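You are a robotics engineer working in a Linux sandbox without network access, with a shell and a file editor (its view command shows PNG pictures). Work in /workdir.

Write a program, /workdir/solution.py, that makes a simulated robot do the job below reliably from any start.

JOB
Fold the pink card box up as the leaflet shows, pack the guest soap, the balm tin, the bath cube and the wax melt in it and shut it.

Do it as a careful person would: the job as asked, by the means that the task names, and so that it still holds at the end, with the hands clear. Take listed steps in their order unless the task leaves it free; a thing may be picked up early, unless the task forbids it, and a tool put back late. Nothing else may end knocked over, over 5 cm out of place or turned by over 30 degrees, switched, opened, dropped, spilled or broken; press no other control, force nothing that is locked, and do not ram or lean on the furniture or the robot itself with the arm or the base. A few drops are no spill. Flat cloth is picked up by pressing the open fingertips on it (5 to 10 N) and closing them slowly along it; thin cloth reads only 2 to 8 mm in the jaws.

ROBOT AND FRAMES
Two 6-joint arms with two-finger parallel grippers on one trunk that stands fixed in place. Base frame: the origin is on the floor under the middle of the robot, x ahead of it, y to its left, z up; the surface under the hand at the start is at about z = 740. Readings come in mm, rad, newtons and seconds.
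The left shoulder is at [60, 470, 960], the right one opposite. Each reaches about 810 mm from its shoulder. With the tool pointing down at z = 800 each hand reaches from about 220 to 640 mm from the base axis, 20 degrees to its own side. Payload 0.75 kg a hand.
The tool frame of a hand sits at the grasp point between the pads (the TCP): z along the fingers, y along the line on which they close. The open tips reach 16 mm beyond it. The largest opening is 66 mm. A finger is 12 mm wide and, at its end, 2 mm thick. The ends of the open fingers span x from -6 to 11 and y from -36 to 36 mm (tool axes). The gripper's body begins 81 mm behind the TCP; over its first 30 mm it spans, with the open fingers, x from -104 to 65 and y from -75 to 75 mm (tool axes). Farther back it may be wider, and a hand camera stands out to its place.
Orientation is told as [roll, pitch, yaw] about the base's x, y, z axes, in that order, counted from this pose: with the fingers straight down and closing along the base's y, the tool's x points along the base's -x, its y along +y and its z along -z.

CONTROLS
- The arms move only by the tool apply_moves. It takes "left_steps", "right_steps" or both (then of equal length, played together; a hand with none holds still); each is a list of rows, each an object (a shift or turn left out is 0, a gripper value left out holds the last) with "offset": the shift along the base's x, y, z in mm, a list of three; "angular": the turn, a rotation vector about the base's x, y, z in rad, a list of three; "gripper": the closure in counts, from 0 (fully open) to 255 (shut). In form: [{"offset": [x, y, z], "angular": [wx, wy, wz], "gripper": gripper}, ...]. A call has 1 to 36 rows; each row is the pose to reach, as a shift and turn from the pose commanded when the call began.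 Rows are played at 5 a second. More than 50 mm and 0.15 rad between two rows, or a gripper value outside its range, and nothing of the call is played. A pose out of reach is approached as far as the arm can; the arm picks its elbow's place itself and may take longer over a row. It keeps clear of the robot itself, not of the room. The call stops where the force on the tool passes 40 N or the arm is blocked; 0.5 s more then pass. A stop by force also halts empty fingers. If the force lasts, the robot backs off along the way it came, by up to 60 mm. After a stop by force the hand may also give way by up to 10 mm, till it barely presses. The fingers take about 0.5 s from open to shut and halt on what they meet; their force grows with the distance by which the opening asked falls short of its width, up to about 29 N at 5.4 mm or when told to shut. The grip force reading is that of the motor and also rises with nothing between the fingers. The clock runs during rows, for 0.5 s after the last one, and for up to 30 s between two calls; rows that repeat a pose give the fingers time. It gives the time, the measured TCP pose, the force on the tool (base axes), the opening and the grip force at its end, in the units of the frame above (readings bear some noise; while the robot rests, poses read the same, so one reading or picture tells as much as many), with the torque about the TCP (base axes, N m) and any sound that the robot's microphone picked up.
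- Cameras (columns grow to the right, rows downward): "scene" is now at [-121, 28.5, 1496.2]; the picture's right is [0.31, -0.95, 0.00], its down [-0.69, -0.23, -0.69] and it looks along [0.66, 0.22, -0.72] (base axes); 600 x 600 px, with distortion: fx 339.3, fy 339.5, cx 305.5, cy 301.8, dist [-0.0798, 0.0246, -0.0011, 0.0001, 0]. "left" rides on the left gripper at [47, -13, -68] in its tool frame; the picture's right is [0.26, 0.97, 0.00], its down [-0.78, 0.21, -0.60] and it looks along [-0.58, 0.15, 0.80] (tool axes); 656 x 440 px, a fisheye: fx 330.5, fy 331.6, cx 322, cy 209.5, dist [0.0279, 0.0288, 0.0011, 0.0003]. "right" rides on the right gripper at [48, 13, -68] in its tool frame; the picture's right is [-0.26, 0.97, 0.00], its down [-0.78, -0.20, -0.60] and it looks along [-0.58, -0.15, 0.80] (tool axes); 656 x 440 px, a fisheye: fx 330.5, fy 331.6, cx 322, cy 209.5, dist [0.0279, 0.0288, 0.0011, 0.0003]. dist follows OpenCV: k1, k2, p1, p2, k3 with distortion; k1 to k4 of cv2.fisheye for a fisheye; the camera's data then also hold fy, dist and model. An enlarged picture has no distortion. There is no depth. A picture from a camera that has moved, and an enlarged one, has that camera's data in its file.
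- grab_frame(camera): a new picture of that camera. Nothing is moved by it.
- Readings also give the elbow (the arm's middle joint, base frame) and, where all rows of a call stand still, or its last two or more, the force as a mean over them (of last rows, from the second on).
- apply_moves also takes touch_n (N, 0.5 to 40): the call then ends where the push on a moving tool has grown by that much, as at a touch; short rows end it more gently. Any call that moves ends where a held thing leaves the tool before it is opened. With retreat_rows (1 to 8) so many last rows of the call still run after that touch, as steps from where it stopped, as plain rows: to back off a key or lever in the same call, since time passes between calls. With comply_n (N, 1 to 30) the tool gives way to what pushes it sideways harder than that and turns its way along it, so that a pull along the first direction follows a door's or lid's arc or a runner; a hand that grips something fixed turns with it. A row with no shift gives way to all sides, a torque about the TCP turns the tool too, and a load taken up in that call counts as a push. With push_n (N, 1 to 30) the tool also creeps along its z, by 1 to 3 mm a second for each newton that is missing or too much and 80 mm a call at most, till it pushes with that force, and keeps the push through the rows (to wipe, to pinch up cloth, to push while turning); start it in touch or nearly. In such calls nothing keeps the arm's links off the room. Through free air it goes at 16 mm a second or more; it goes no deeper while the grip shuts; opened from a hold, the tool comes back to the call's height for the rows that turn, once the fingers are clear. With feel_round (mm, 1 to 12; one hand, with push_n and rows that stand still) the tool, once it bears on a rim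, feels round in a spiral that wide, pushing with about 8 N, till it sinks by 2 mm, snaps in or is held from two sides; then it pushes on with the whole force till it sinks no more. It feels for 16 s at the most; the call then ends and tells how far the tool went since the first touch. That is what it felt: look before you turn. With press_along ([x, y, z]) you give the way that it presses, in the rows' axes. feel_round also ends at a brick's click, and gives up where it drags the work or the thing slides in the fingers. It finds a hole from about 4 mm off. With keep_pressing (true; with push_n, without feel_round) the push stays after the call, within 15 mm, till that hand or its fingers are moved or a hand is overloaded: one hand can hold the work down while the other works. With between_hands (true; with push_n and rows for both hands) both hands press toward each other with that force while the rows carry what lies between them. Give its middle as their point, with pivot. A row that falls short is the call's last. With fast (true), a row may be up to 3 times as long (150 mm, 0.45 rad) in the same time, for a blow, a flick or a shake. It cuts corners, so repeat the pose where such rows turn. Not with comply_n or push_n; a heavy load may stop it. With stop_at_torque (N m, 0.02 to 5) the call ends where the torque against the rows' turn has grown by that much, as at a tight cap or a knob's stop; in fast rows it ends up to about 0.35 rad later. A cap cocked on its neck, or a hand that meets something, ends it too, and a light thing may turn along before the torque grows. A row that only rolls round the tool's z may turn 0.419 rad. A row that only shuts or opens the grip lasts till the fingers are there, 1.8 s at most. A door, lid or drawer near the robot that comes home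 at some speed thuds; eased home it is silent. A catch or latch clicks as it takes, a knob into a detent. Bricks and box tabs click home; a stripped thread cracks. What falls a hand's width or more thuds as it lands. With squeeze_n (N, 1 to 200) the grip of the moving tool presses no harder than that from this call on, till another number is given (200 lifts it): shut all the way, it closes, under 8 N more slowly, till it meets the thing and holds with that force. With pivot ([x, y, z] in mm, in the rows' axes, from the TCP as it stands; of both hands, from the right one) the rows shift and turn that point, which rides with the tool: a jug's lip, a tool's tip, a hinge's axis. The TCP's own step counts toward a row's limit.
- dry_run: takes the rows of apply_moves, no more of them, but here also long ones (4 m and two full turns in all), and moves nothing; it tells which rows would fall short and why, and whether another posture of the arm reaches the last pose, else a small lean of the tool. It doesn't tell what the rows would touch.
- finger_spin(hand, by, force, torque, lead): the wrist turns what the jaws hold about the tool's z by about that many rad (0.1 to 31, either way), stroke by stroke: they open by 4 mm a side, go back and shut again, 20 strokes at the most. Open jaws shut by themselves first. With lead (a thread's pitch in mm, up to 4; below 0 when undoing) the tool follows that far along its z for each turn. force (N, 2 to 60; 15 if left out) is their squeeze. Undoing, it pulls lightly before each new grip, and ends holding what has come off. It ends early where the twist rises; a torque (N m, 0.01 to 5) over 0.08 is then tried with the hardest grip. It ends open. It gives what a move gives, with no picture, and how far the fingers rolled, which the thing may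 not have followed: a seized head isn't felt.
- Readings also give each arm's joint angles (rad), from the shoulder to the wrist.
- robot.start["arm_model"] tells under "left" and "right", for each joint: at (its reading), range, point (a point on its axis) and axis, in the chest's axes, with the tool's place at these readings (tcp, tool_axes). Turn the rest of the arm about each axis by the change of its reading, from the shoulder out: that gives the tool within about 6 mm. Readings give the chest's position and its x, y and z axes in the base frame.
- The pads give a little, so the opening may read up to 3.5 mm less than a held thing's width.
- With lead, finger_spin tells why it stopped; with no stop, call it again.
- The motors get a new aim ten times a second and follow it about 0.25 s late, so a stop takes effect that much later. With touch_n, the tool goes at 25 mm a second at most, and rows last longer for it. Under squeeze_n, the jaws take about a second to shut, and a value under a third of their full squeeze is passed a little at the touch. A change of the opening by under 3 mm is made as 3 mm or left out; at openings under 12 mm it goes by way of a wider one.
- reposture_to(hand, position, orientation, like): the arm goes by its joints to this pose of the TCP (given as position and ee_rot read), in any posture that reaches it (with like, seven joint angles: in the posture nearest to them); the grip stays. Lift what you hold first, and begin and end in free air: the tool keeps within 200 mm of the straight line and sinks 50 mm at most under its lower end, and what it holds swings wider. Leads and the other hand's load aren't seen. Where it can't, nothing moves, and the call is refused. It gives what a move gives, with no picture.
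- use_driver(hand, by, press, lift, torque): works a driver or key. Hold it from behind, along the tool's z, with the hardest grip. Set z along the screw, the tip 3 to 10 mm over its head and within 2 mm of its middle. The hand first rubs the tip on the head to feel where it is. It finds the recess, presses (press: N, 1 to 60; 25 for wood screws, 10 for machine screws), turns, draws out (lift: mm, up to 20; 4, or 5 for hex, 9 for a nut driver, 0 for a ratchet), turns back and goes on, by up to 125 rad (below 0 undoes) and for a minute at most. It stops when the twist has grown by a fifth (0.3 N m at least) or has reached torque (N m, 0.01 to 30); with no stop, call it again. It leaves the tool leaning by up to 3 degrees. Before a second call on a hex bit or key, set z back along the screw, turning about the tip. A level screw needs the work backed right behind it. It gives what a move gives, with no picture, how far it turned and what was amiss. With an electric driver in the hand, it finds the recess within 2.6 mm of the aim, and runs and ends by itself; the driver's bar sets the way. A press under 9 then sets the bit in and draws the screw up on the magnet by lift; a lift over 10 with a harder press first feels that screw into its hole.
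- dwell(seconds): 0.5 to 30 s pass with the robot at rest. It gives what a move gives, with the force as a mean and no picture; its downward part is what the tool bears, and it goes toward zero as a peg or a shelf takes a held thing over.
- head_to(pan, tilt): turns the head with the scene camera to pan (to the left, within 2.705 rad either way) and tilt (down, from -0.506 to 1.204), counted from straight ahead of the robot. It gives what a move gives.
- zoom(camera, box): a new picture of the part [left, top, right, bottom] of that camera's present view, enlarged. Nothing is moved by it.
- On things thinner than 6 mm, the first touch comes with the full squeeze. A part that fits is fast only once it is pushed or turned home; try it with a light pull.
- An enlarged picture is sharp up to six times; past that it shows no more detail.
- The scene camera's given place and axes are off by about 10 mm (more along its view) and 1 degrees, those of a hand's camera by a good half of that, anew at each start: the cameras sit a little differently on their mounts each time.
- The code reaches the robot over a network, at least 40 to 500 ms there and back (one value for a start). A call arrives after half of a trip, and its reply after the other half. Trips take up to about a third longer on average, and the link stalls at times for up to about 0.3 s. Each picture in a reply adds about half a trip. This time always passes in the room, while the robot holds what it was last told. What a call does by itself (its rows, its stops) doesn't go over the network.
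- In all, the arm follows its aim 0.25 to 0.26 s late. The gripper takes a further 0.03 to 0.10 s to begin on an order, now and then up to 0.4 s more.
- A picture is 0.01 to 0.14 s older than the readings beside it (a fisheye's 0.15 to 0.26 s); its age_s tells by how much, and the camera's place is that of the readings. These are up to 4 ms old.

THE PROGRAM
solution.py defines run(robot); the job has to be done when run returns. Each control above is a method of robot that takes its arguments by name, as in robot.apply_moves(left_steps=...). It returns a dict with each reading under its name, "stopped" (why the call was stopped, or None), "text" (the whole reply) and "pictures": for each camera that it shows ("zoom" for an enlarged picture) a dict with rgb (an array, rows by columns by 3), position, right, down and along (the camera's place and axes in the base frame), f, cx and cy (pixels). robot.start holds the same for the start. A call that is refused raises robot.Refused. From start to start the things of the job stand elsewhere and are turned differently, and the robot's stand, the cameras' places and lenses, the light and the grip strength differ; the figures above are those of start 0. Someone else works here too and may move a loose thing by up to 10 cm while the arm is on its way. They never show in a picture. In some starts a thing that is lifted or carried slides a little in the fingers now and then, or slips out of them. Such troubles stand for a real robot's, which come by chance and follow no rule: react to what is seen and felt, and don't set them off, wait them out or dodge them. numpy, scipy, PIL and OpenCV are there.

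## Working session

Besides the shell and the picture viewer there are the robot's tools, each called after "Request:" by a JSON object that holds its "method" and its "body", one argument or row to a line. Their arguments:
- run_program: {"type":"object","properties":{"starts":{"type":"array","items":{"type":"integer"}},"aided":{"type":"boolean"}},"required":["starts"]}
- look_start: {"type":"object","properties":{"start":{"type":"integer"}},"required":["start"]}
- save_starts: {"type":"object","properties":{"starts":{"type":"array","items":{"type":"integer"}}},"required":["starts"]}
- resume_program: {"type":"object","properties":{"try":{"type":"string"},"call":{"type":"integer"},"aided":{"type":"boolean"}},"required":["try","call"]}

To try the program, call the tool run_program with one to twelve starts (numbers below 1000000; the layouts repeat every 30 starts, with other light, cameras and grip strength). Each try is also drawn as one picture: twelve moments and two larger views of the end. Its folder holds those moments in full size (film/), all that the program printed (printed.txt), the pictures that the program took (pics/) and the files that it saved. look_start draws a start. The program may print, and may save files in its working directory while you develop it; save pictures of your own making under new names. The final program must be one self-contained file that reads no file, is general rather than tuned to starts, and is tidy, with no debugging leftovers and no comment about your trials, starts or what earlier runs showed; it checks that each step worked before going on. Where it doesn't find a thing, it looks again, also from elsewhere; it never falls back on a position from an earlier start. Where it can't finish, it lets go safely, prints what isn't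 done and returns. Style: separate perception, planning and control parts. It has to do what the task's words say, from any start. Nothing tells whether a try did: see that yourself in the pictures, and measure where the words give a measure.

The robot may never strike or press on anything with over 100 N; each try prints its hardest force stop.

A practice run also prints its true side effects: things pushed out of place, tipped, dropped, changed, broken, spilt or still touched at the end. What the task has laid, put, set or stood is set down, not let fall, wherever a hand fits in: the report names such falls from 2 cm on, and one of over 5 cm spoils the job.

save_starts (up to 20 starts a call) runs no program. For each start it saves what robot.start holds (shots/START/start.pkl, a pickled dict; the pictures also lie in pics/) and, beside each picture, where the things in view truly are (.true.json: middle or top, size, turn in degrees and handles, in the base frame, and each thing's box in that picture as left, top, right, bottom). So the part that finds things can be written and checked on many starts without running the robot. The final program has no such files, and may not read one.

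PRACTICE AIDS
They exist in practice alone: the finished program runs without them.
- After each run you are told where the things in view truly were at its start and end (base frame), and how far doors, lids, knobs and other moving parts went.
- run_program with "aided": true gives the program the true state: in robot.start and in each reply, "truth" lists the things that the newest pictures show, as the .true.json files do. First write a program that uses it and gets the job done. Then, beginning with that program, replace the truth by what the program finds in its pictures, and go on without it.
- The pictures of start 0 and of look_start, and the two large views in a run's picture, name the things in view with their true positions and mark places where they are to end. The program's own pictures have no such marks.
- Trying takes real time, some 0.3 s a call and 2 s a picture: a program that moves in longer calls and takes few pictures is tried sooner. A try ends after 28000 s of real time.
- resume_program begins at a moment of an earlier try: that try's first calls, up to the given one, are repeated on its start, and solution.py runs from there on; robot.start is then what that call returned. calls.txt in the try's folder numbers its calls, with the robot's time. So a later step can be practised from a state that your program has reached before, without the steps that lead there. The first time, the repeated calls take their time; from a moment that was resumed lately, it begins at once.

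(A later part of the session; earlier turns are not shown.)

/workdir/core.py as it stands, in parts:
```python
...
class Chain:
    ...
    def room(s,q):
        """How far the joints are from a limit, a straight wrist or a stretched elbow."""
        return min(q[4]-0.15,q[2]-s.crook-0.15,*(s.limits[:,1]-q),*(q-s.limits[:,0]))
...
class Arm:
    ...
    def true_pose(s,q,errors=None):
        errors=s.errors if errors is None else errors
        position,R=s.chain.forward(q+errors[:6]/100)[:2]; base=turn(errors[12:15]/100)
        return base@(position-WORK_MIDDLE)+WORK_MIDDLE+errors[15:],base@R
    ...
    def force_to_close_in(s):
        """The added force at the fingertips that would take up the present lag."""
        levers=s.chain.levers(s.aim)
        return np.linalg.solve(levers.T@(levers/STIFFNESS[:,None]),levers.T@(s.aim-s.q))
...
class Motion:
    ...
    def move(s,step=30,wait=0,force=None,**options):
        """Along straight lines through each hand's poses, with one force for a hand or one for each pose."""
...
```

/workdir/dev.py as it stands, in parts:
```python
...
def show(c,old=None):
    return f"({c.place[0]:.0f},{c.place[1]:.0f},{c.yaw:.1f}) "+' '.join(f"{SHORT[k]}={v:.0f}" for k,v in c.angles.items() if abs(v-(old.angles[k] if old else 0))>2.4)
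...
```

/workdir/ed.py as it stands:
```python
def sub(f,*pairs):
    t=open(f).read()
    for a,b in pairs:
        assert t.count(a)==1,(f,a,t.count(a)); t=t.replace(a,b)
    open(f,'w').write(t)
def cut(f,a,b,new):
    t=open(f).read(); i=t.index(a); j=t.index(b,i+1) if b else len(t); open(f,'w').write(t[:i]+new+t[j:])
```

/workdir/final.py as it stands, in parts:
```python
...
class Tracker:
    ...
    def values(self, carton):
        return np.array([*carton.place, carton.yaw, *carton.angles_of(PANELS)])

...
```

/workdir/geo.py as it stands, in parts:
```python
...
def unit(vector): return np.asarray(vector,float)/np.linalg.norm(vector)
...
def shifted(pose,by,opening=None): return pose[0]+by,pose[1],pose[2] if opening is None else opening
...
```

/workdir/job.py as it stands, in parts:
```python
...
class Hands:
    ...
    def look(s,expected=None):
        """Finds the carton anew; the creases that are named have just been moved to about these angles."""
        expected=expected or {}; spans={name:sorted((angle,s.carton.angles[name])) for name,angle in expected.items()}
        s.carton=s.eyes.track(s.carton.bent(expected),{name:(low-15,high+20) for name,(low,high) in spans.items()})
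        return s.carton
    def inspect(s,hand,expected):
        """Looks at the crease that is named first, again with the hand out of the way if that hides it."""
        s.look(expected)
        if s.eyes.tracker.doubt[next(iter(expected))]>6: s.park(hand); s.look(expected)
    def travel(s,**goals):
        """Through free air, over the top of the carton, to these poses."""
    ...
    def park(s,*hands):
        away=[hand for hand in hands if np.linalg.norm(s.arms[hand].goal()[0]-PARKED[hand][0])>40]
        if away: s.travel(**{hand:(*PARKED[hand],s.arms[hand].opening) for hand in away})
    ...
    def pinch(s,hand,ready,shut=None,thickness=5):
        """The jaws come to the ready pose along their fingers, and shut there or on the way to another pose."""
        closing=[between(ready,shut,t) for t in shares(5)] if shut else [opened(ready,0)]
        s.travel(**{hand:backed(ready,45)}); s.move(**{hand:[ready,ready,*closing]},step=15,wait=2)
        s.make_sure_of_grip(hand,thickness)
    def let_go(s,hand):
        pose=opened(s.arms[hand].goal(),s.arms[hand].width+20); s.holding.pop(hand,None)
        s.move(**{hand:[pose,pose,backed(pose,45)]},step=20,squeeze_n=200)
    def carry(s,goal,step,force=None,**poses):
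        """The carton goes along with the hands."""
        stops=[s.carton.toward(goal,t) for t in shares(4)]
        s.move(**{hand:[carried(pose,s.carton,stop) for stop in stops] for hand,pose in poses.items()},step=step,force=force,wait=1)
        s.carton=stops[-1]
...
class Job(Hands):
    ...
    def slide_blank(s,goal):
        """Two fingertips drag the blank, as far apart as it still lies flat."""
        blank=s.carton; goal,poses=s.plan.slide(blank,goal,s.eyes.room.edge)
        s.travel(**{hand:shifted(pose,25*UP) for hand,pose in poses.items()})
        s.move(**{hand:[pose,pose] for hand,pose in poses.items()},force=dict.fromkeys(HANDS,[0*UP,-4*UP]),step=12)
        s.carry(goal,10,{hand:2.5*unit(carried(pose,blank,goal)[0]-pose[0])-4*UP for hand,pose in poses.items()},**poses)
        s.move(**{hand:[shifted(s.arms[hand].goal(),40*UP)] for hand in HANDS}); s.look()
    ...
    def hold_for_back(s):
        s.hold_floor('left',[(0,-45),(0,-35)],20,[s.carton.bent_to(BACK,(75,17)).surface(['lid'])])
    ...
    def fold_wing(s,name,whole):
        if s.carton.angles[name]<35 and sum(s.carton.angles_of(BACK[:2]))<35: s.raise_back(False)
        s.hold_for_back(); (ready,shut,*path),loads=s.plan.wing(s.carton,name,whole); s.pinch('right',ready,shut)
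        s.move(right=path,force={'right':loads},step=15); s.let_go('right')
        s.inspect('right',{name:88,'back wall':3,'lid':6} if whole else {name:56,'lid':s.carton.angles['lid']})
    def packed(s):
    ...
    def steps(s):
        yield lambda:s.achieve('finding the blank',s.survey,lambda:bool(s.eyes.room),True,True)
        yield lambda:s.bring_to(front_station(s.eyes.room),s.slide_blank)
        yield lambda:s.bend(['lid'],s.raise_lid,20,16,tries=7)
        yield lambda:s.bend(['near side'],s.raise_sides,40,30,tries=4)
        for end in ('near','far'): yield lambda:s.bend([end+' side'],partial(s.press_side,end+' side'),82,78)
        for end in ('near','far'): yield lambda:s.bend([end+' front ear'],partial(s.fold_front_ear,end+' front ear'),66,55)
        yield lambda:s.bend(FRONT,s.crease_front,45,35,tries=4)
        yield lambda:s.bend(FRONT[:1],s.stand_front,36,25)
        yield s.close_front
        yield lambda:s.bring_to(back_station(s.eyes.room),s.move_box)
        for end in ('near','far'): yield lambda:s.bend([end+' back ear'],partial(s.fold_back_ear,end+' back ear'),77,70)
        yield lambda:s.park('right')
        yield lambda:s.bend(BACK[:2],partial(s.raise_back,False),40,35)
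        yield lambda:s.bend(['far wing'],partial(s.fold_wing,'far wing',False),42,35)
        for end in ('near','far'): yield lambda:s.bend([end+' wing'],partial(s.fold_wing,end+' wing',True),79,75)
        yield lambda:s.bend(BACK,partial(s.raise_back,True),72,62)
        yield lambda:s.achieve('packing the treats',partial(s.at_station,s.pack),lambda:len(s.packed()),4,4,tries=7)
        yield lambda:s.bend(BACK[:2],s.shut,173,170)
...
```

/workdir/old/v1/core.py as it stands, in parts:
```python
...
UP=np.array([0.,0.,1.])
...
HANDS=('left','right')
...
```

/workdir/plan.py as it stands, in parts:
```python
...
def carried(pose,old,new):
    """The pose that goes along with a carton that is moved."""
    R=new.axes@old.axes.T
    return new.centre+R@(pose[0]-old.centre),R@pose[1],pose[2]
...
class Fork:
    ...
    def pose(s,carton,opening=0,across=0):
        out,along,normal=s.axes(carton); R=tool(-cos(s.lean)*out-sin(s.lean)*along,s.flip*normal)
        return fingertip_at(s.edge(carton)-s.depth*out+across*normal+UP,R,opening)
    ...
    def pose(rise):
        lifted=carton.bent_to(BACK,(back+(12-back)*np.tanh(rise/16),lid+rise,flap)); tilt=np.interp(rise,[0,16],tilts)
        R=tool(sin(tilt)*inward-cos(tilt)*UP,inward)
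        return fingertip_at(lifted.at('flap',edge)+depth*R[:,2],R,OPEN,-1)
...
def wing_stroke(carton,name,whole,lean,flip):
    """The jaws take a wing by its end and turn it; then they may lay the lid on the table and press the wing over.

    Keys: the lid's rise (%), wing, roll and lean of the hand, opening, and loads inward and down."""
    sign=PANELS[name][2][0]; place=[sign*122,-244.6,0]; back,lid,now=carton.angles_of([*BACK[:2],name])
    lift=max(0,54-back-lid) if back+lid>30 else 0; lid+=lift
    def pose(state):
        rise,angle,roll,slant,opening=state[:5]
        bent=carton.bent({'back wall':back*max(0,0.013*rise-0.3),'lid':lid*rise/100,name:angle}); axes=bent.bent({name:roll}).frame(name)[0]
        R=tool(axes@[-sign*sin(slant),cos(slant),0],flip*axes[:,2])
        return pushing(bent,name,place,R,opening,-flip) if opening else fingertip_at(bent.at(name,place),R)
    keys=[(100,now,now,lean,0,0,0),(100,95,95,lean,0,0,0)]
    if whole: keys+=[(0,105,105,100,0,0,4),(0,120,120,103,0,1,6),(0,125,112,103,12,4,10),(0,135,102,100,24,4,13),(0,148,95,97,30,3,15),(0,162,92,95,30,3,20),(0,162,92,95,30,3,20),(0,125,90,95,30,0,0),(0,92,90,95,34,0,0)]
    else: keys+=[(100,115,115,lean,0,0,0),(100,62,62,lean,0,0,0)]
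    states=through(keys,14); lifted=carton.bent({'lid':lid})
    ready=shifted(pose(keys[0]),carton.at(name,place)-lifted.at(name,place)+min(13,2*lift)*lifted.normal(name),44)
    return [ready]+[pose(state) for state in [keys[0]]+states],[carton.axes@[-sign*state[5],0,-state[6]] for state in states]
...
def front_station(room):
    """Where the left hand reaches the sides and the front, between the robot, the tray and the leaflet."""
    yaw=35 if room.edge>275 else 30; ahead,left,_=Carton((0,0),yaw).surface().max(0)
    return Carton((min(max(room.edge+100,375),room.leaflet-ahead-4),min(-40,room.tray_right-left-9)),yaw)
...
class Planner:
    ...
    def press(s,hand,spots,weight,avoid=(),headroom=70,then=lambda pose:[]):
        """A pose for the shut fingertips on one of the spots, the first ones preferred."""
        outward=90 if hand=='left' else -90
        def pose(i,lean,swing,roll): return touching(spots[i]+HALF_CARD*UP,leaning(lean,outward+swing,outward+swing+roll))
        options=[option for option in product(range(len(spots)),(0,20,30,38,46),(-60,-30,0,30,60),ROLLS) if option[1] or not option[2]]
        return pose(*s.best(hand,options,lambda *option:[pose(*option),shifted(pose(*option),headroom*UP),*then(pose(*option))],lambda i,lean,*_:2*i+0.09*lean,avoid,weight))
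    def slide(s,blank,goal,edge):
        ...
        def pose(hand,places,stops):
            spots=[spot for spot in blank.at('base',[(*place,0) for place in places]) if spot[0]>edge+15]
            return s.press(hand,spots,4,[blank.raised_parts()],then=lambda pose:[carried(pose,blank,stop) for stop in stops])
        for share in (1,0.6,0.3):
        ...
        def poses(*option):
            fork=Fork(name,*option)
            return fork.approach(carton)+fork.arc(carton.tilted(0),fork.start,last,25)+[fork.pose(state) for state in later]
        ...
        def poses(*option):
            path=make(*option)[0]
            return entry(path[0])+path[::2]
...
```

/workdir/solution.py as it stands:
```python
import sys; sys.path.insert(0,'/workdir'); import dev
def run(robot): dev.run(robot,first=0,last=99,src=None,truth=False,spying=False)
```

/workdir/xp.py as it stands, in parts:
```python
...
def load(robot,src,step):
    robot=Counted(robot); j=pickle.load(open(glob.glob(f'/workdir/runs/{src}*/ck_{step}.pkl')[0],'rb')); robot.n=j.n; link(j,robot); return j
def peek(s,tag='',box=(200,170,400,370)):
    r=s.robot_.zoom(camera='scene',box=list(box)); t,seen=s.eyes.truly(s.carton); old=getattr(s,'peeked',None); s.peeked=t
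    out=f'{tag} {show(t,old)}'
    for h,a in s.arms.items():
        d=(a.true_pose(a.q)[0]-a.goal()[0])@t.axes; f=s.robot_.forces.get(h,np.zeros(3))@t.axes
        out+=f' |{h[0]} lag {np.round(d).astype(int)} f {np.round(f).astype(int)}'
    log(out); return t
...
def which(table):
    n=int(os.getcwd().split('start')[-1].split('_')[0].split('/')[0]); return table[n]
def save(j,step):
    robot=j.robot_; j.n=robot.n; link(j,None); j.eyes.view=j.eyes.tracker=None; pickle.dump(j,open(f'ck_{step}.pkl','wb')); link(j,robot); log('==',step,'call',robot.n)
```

View /workdir/tmp/a.png

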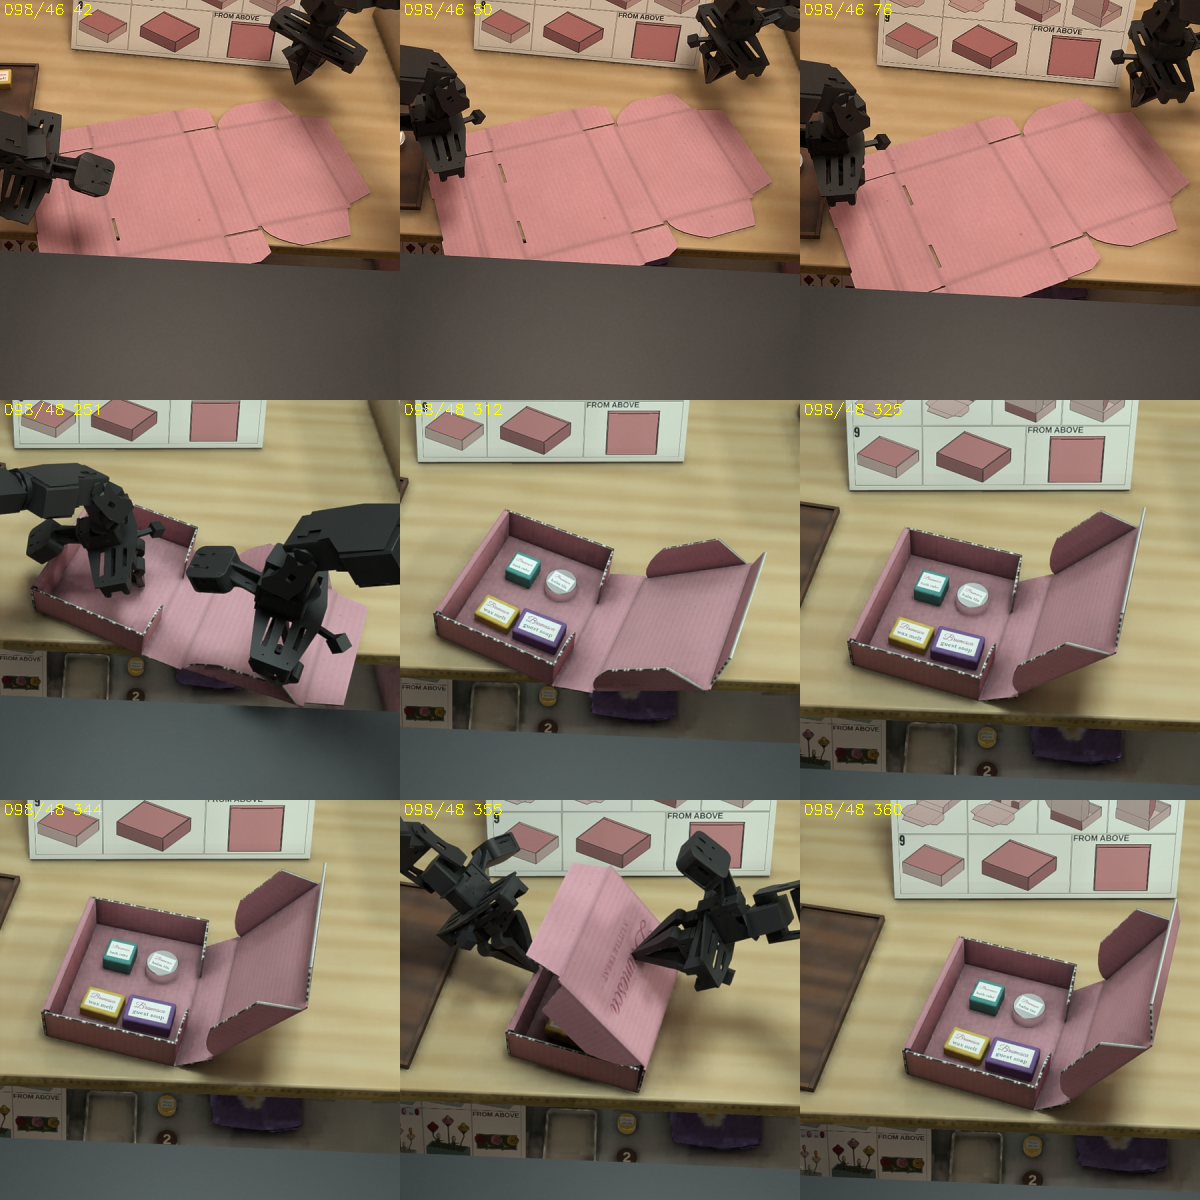

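```bash
cd /workdir; cat > ex1.py <<'E'
from xp import *
def run(robot):
    n=which({46:46,48:48})
    if n==46: slide(load(robot,'098_start46',1))
    else: wing(load(robot,'098_start48',17))
def state(s,tag):
    out=tag
    for h,a in s.arms.items():
        p,R=a.true_pose(a.q); out+=f' |{h[0]} tip {(p+TIP*R[:,2]).round(1)} lag {(p-a.goal()[0]).round(1)} add {a.force_to_close_in().round(1)} f {s.robot_.forces[h].round(0)}'
    log(out)
def slide(s):
    station=front_station(s.eyes.room); home=s.carton; log(show(station))
    for goal,N,T in ((station,4,2.5),(station,9,5),(home,9,5),(station,14,7)):
        blank=s.carton; goal,poses=s.plan.slide(blank,goal,s.eyes.room.edge)
        s.travel(**{hand:shifted(pose,25*UP) for hand,pose in poses.items()})
        s.move(**{hand:[pose,pose] for hand,pose in poses.items()},force=dict.fromkeys(HANDS,[0*UP,-N*UP]),step=12); state(s,f'N{N}')
        s.carry(goal,10,{hand:T*unit(carried(pose,blank,goal)[0]-pose[0])-N*UP for hand,pose in poses.items()},**poses); state(s,'end')
        s.move(**{hand:[shifted(s.arms[hand].goal(),40*UP)] for hand in HANDS}); s.look()
        log('slip',[(carried(pose,blank,s.carton)[0]-carried(pose,blank,goal)[0]).round() for pose in poses.values()])
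def wing(s):
    name='near wing'
    s.hold_for_back(); (ready,shut,*path),loads=s.plan.wing(s.carton,name,True); s.pinch('right',ready,shut); log(len(path))
    i=0
    for k in (16,18,20,22,24,25,28,len(path)):
        if k>len(path) or k<=i: continue
        s.move(right=path[i:k],force={'right':loads[i:k]},step=15); i=k; peek(s,f'{k} w{s.arms["right"].width} {loads[k-1].round()}',box=(260,200,440,380))
    s.let_go('right'); s.park('right'); peek(s,'rest')
E
echo "import sys; sys.path.insert(0,'/workdir'); from ex1 import run" > solution.py
```

```text
(no output)
```

Request:
{"method": "resume_program", "body": {
  "try": "098_start46",
  "call": 35,
  "aided": true
}}

```text
start 46: the program ran to its end; ended at 150 s after 23 calls; force stops 0; side effects: none; picture: runs/099_start46/film.png
truly, at the start (base frame, mm): pink card box middle [434.0, -85.0, 741.0], turned 167.0 degrees; guest soap middle [338.0, 232.0, 757.0], turned -85.0 degrees; pink card box inside top [434.0, -87.0, 743.0], turned 167.0 degrees; balm tin middle [406.0, 212.0, 755.0], turned -89.0 degrees; bath cube middle [472.0, 243.0, 758.0], turned -96.0 degrees; wax melt middle [540.0, 225.0, 755.0], turned -83.0 degrees; pink card box right side middle [315.0, -59.0, 741.0], turned to 0.0 degrees (shut 90.0, open 0.0); treat tray middle [438.0, 219.0, 745.0], turned -89.0 degrees; pink card box right back ear middle [292.0, -163.0, 741.0], turned to 0.0 degrees (shut 90.0, open 0.0); pink card box right front ear middle [338.0, 46.0, 741.0], turned to -0.0 degrees (shut 90.0, open 0.0); pink card box back wall middle [411.0, -190.0, 741.0], turned to -0.0 degrees (shut 90.0, open 0.0); pink card box front wall middle [457.0, 20.0, 741.0], turned to -0.0 degrees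 (shut 90.0, open 0.0); pink card box wall top middle [464.0, 48.0, 741.0], turned to -0.0 degrees (shut 90.0, open 0.0); pink card box inner wall middle [470.0, 75.0, 741.0], turned to -0.0 degrees (shut 90.0, open 0.0); pink card box right lid wing middle [279.0, -268.0, 741.0], turned to 0.0 degrees (shut 90.0, open 0.0); pink card box left side middle [553.0, -112.0, 741.0], turned to 0.0 degrees (shut 90.0, open 0.0)
truly, at the end (base frame, mm): pink card box middle [380.0, -51.0, 742.0], turned -151.0 degrees; guest soap middle [336.0, 240.0, 757.0], turned -86.0 degrees; pink card box inside top [381.0, -52.0, 743.0], turned -151.0 degrees; balm tin middle [404.0, 217.0, 755.0], turned -90.0 degrees; bath cube middle [470.0, 247.0, 758.0], turned -97.0 degrees; wax melt middle [538.0, 227.0, 755.0], turned -84.0 degrees; pink card box inner wall middle [300.0, 93.0, 742.0], turned to 0.1 degrees (shut 90.0, open 0.0); pink card box lid flap middle [529.0, -319.0, 742.0], turned to 0.0 degrees (shut 90.0, open 0.0); pink card box wall top middle [314.0, 68.0, 742.0], turned to -0.1 degrees (shut 90.0, open 0.0); pink card box front wall middle [328.0, 43.0, 742.0], turned to -0.0 degrees (shut 90.0, open 0.0); pink card box lid middle [481.0, -234.0, 741.0], turned to 0.0 degrees (shut 90.0, open 0.0); pink card box left front ear middle [434.0, 103.0, 742.0], turned to 0.1 degrees (shut 90.0, open 0.0); pink card box left lid wing middle [581.0, -182.0, 742.0], turned to 0.1 degrees (shut 90.0, open 0.0); pink card box right front ear middle [221.0, -16.0, 742.0], turned to 0.1 degrees (shut 90.0, open 0.0); pink card box right lid wing middle [385.0, -291.0, 742.0], turned to 0.2 degrees (shut 90.0, open 0.0); treat tray middle [436.0, 223.0, 745.0], turned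 -90.0 degrees
truly, parts that move: pink card box right side turns from 90 (shut) to 0 (open) degrees: 0 at the start, 0 to 0 on the way, 0 at the end; pink card box right back ear turns from 90 (shut) to 0 (open) degrees: 0 at the start, 0 to 0 on the way, 0 at the end; pink card box right front ear turns from 90 (shut) to 0 (open) degrees: -0 at the start, -0 to 0.1 on the way, 0.1 at the end; pink card box back wall turns from 90 (shut) to 0 (open) degrees: -0 at the start, -0 to -0 on the way, -0 at the end; pink card box front wall turns from 90 (shut) to 0 (open) degrees: -0 at the start, -0 to -0 on the way, -0 at the end; pink card box wall top turns from 90 (shut) to 0 (open) degrees: -0 at the start, -0.1 to 0.9 on the way, -0.1 at the end; pink card box inner wall turns from 90 (shut) to 0 (open) degrees: -0 at the start, -0 to 0.2 on the way, 0.1 at the end; pink card box right lid wing turns from 90 (shut) to 0 (open) degrees: 0 at the start, 0 to 0.2 on the way, 0.2 at the end
```

Request:
{"method": "resume_program", "body": {
  "try": "098_start48",
  "call": 243,
  "aided": true
}}

```text
start 48: the program ran to its end; ended at 640 s after 24 calls; force stops 0; side effects: treat box is still touched; picture: runs/100_start48/film.png
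truly, at the start (base frame, mm): pink card box middle [485.0, -6.0, 741.0], turned 169.0 degrees; guest soap middle [389.0, 300.0, 757.0], turned -95.0 degrees; pink card box inside top [484.0, -8.0, 743.0], turned 169.0 degrees; balm tin middle [453.0, 268.0, 755.0], turned -99.0 degrees; bath cube middle [523.0, 287.0, 758.0], turned -106.0 degrees; wax melt middle [587.0, 257.0, 755.0], turned -93.0 degrees; pink card box right back ear middle [345.0, -88.0, 741.0], turned to 0.0 degrees (shut 90.0, open 0.0); pink card box right side middle [365.0, 17.0, 741.0], turned to 0.0 degrees (shut 90.0, open 0.0); pink card box back wall middle [465.0, -111.0, 741.0], turned to -0.0 degrees (shut 90.0, open 0.0); pink card box right lid wing middle [335.0, -194.0, 741.0], turned to 0.0 degrees (shut 90.0, open 0.0); pink card box right front ear middle [385.0, 123.0, 741.0], turned to -0.0 degrees (shut 90.0, open 0.0); pink card box lid middle [445.0, -212.0, 741.0], turned to 0.0 degrees (shut 90.0, open 0.0); pink card box front wall middle [505.0, 99.0, 741.0], turned to -0.0 degrees (shut 90.0, open 0.0); treat tray middle [485.0, 269.0, 745.0], turned -99.0 degrees; pink card box wall top middle [510.0, 128.0, 741.0], turned to -0.0 degrees (shut 90.0, open 0.0); pink card box left back ear middle [584.0, -134.0, 741.0], turned to 0.0 degrees (shut 90.0, open 0.0)
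truly, at the end (base frame, mm): pink card box middle [406.0, -7.0, 741.0], turned 157.0 degrees; guest soap middle [389.0, 300.0, 757.0], turned -95.0 degrees; pink card box inside top [405.0, -9.0, 743.0], turned 157.0 degrees; balm tin middle [453.0, 268.0, 755.0], turned -99.0 degrees; bath cube middle [523.0, 287.0, 758.0], turned -106.0 degrees; wax melt middle [587.0, 257.0, 755.0], turned -93.0 degrees; pink card box back wall middle [363.0, -106.0, 743.0], turned to 2.7 degrees (shut 90.0, open 0.0); pink card box right back ear middle [311.0, -53.0, 768.0], turned to 87.1 degrees (shut 90.0, open 0.0); pink card box left back ear middle [437.0, -109.0, 768.0], turned to 84.0 degrees (shut 90.0, open 0.0); pink card box right side middle [317.0, 31.0, 767.0], turned to 88.8 degrees (shut 90.0, open 0.0); pink card box inner wall middle [435.0, 61.0, 768.0], turned to 97.2 degrees (shut 90.0, open 0.0); pink card box left side middle [495.0, -46.0, 767.0], turned to 88.8 degrees (shut 90.0, open 0.0); pink card box front wall middle [438.0, 68.0, 767.0], turned to 89.5 degrees (shut 90.0, open 0.0); pink card box wall top middle [437.0, 65.0, 793.0], turned to 82.0 degrees (shut 90.0, open 0.0); pink card box right front ear middle [375.0, 91.0, 768.0], turned to 89.6 degrees (shut 90.0, open 0.0); pink card box left front ear middle [499.0, 38.0, 768.0], turned to 89.6 degrees (shut 90.0, open 0.0)
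truly, parts that move: pink card box right back ear turns from 90 (shut) to 0 (open) degrees: 0 at the start, -77.6 to 162.4 on the way, 87.1 at the end; pink card box right side turns from 90 (shut) to 0 (open) degrees: 0 at the start, 0 to 160.9 on the way, 88.8 at the end; pink card box back wall turns from 90 (shut) to 0 (open) degrees: -0 at the start, -3.1 to 38.4 on the way, 2.7 at the end; pink card box right lid wing turns from 90 (shut) to 0 (open) degrees: 0 at the start, 0 to 165.3 on the way, 86.7 at the end; pink card box right front ear turns from 90 (shut) to 0 (open) degrees: -0 at the start, -77.7 to 149.1 on the way, 89.6 at the end; pink card box lid turns from 90 (shut) to 0 (open) degrees: 0 at the start, -0.1 to 78.8 on the way, 5.8 at the end; pink card box front wall turns from 90 (shut) to 0 (open) degrees: -0 at the start, -0 to 91.4 on the way, 89.5 at the end; pink card box wall top turns from 90 (shut) to 0 (open) degrees: -0 at the start, -0.2 to 98.3 on the way, 82 at the end
```

```bash
cd /workdir; cat runs/099_*/log.txt runs/100_*/log.txt | grep -v "margin 30" | cut -c1-220
```

```text
(360,-57,30.0) 
N4 |l tip [517.6  58.9 743.4] lag [ 0.9  0.3 -0.1] add [-1.3  0.6  0.8] f [-10.   9.   7.] |r tip [ 357.6 -384.7  741.9] lag [-2.3 -1.  -0.9] add [ 1.5  0.9 -0.1] f [-0. -0.  9.]
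end |l tip [308.8 112.6 744.1] lag [2.6 2.7 0.5] add [-2.2 -2.9 -2. ] f [ 6. -6. -0.] |r tip [ 530.3 -301.4  741.8] lag [ 0.3  1.  -1. ] add [-1.8 -1.3  2.3] f [-9. -3.  2.]
    42 (324,-58,14.6)   
slip [array([35.,  2., -0.]), array([-128.,  -52.,    0.])]
N9 |l tip [343.1 113.3 743.2] lag [ 1.1 -0.7  0.4] add [-1.1  0.9  0.7] f [ 1. -2. 12.] |r tip [ 398.7 -355.8  741.3] lag [-2.5 -0.7 -1.5] add [1.3 0.3 1. ] f [ 2.  1. 14.]
end |l tip [330.9 115.5 743.4] lag [1.9 3.1 0.6] add [-0.7 -3.8 -2.7] f [ 9. -6.  6.] |r tip [ 533.  -313.9  741.3] lag [-0.9 -0.  -1.5] add [-0.4 -0.3  1.5] f [-11.  -3.   8.]
    48 (349,-56,26.9)   
slip [array([ 1.,  3., -0.]), array([-46., -16.,   0.])]
N9 |l tip [301.8  43.3 746. ] lag [ 1.   2.2 -0.2] add [-0.1 -2.7 -1.7] f [-0.  2. 13.] |r tip [ 484.7 -330.1  741.3] lag [-2.4 -0.2 -1.5] add [1.8 0.  0.2] f [ 1.  2. 12.]
end |l tip [472.9   8.4 746. ] lag [-6.4 -3.6 -0.2] add [ 5.1 -0.2 -1.8] f [-11.   9.  10.] |r tip [ 329.1 -381.6  742.1] lag [-4.4 -4.8 -0.7] add [ 3.3  7.8 -5.7] f [ 8. -0.  2.]
    53 (428,-91,-12.4)   
slip [array([-28.,   3.,   0.]), array([ 27., -13.,  -0.])]
N14 |l tip [518.3  53.5 742.7] lag [-0.4  1.8 -0.7] add [ 2.1 -2.7 -1.5] f [ 2. -1. 20.] |r tip [ 359.6 -391.8  741.4] lag [-2.3 -1.2 -1.4] add [0.8 1.2 1.6] f [ 1.  1. 13.]
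end |l tip [311.1 117.  743.5] lag [5.2 6.  0.1] add [-5.5 -5.3 -1.9] f [ 9. -7.  7.] |r tip [ 532.8 -309.2  741.2] lag [ 3.2 -7.6 -1.6] add [-4.3  4.4  3.1] f [-11.  -7.  13.]
    58 (371,-49,29.2)   
slip [array([39.,  8., -0.]), array([ -8., -15.,   0.])]
  plan right (18, -1) margin 19
    grip right 1.8 lag 1.4
29
16 w1.8 [ 0. -0. -5.] (410,-3,-23.1) F=90 T=82 I=97 L=3 fs=89 ffe=90 fbe=84 fw=54 ns=89 nfe=90 nbe=87 nw=112 |l lag [-1  0 -1] f [-1  1 22] |r lag [-3 -3 -2] f [-5 -9  6]
18 w13.0 [  4.  -2. -10.] (410,-3,-22.7) L=-0 nw=115 |l lag [-1  0 -1] f [ 0  1 21] |r lag [-5 -4 -6] f [ 0  6 -4]
20 w30.4 [  3.  -1. -15.] (410,-3,-22.7) nw=142 |l lag [-1  0 -1] f [-1  0 22] |r lag [-6 -4 -5] f [-1  6  0]
22 w30.2 [  3.  -1. -20.] (410,-3,-22.7) nw=165 |l lag [-1  0 -1] f [-2  1 21] |r lag [-5 -4 -6] f [-1  6  2]
24 w30.2 [  2.  -1. -13.] (410,-3,-22.7) nw=149 |l lag [-1  0 -1] f [-1  0 22] |r lag [-4 -4 -6] f [ 0  7 -2]
25 w30.1 [ 1. -0. -7.] (410,-3,-22.7) nw=130 |l lag [-1  0 -1] f [-2  0 22] |r lag [-4 -4 -4] f [ 1  6 -3]
28 w33.0 [0. 0. 0.] (410,-3,-22.6) L=3 nw=96 |l lag [-1  0 -1] f [-1 -1 22] |r lag [-1 -1 -2] f [ 2  6 -4]
29 w33.0 [0. 0. 0.] (410,-3,-22.7) B=3 L=6 nw=87 |l lag [-1  0 -1] f [-1  0 22] |r lag [ 0 -1 -2] f [ 2  6 -5]
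rest (410,-3,-22.6)  |l lag [-1  0 -1] f [-1  0 22] |r lag [0 0 1] f [5 2 0]
```

```bash
cd /workdir; python3 - <<'E'
from ed import *
sub('job.py',
("force=dict.fromkeys(HANDS,[0*UP,-4*UP]),step=12)","force=dict.fromkeys(HANDS,[0*UP,-13*UP]),step=12)"),
("{hand:2.5*unit(carried(pose,blank,goal)[0]-pose[0])-4*UP for","{hand:6.5*unit(carried(pose,blank,goal)[0]-pose[0])-13*UP for"),
("        s.move(right=path,force={'right':loads},step=15); s.let_go('right')\n        s.inspect(","""        peak=np.linalg.norm(loads,axis=1).argmax()+1
        for part in (slice(peak),slice(peak,None)): s.move(right=path[part],force={'right':loads[part]},step=15,wait=2)
        s.let_go('right')
        s.inspect("""),
("end+' wing',True),79,75)","end+' wing',True),83,78)"))
sub('plan.py',("s.press(hand,spots,4,","s.press(hand,spots,13,"),("(0,162,92,95,30,3,20),(0,162,92,95,30,3,20),","(0,162,92,95,30,3,20),"))
E
ls runs/098_start47/pics | grep left.png | tail -7 | tr '\n' ' '; python3 -c "
from PIL import Image
import glob
f=sorted(glob.glob('runs/098_start47/pics/*left.png'),key=lambda p:int(p.split('/')[-1].split('_')[0]))
g=sorted(glob.glob('runs/098_start48/pics/*left.png'),key=lambda p:int(p.split('/')[-1].split('_')[0]))
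W=Image.new('RGB',(1312,440)); W.paste(Image.open(f[-2]),(0,0)); W.paste(Image.open(g[-4]),(656,0)); W.save('tmp/a.png')"; grep -h -A1 "treat guest soap" runs/0[6-9]*/log.txt | grep -B1 "held guest" | grep treat | awk '{printf "%s ",$NF}'
```

```text
293_left.png 303_left.png 312_left.png 322_left.png 331_left.png 341_left.png 350_left.png 1.39 1.38 1.53 1.55 1.50 1.51 1.34 1.50 1.45 1.53 1.28 1.57 
```

View /workdir/tmp/a.png

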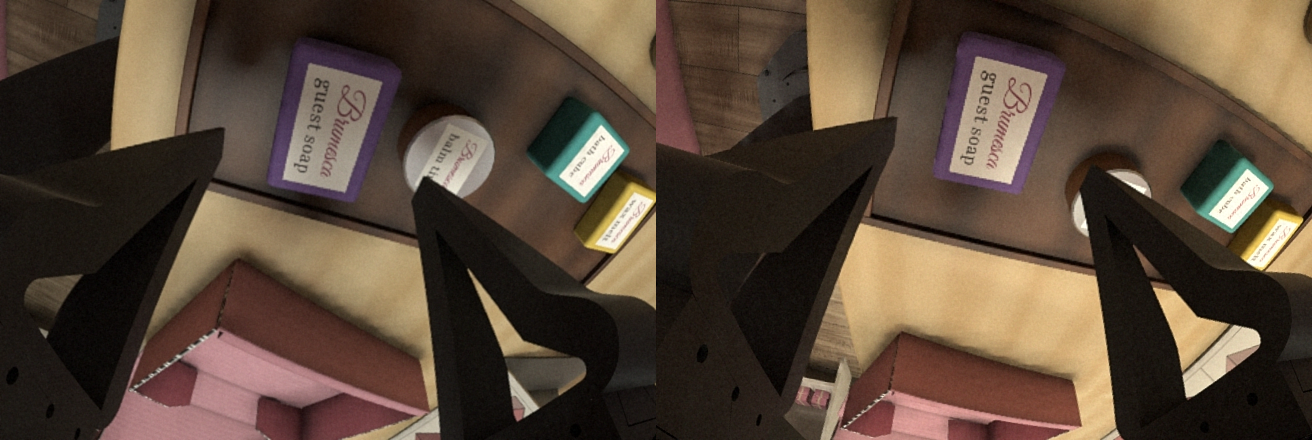

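```bash
cd /workdir && ls && wc -l geo.py carton.py core.py plan.py vision.py tracker.py job.py dev.py build.py && cat solution.py && cat sel.sh
```

```text
__pycache__
build.py
calib.py
calib2.py
calib3.py
cam.py
carton.py
clear.py
core.py
core_old.py
dev.py
ed.py
ex1.py
exp.py
exs.py
fake.py
fall.sh
final.py
fr.py
fr2.py
freal.sh
geo.py
hinge.py
job.py
l.sh
lib.py
lk.py
log.txt
mont.py
old
pics
plan.py
runs
sel.sh
shots
solution.py
start0
tmp
tracker.py
tt.py
vision.py
xp.py
    60 geo.py
    89 carton.py
   151 core.py
   343 plan.py
   242 vision.py
    85 tracker.py
   320 job.py
    91 dev.py
   109 build.py
  1490 total
import sys; sys.path.insert(0,'/workdir'); from ex1 import run
# sel.sh first last src truth spying
echo "import sys; sys.path.insert(0,'/workdir'); import dev
def run(robot): dev.run(robot,first=${1:-0},last=${2:-99},src=${3:-None},truth=${4:-False},spying=${5:-False})" > /workdir/solution.py
```

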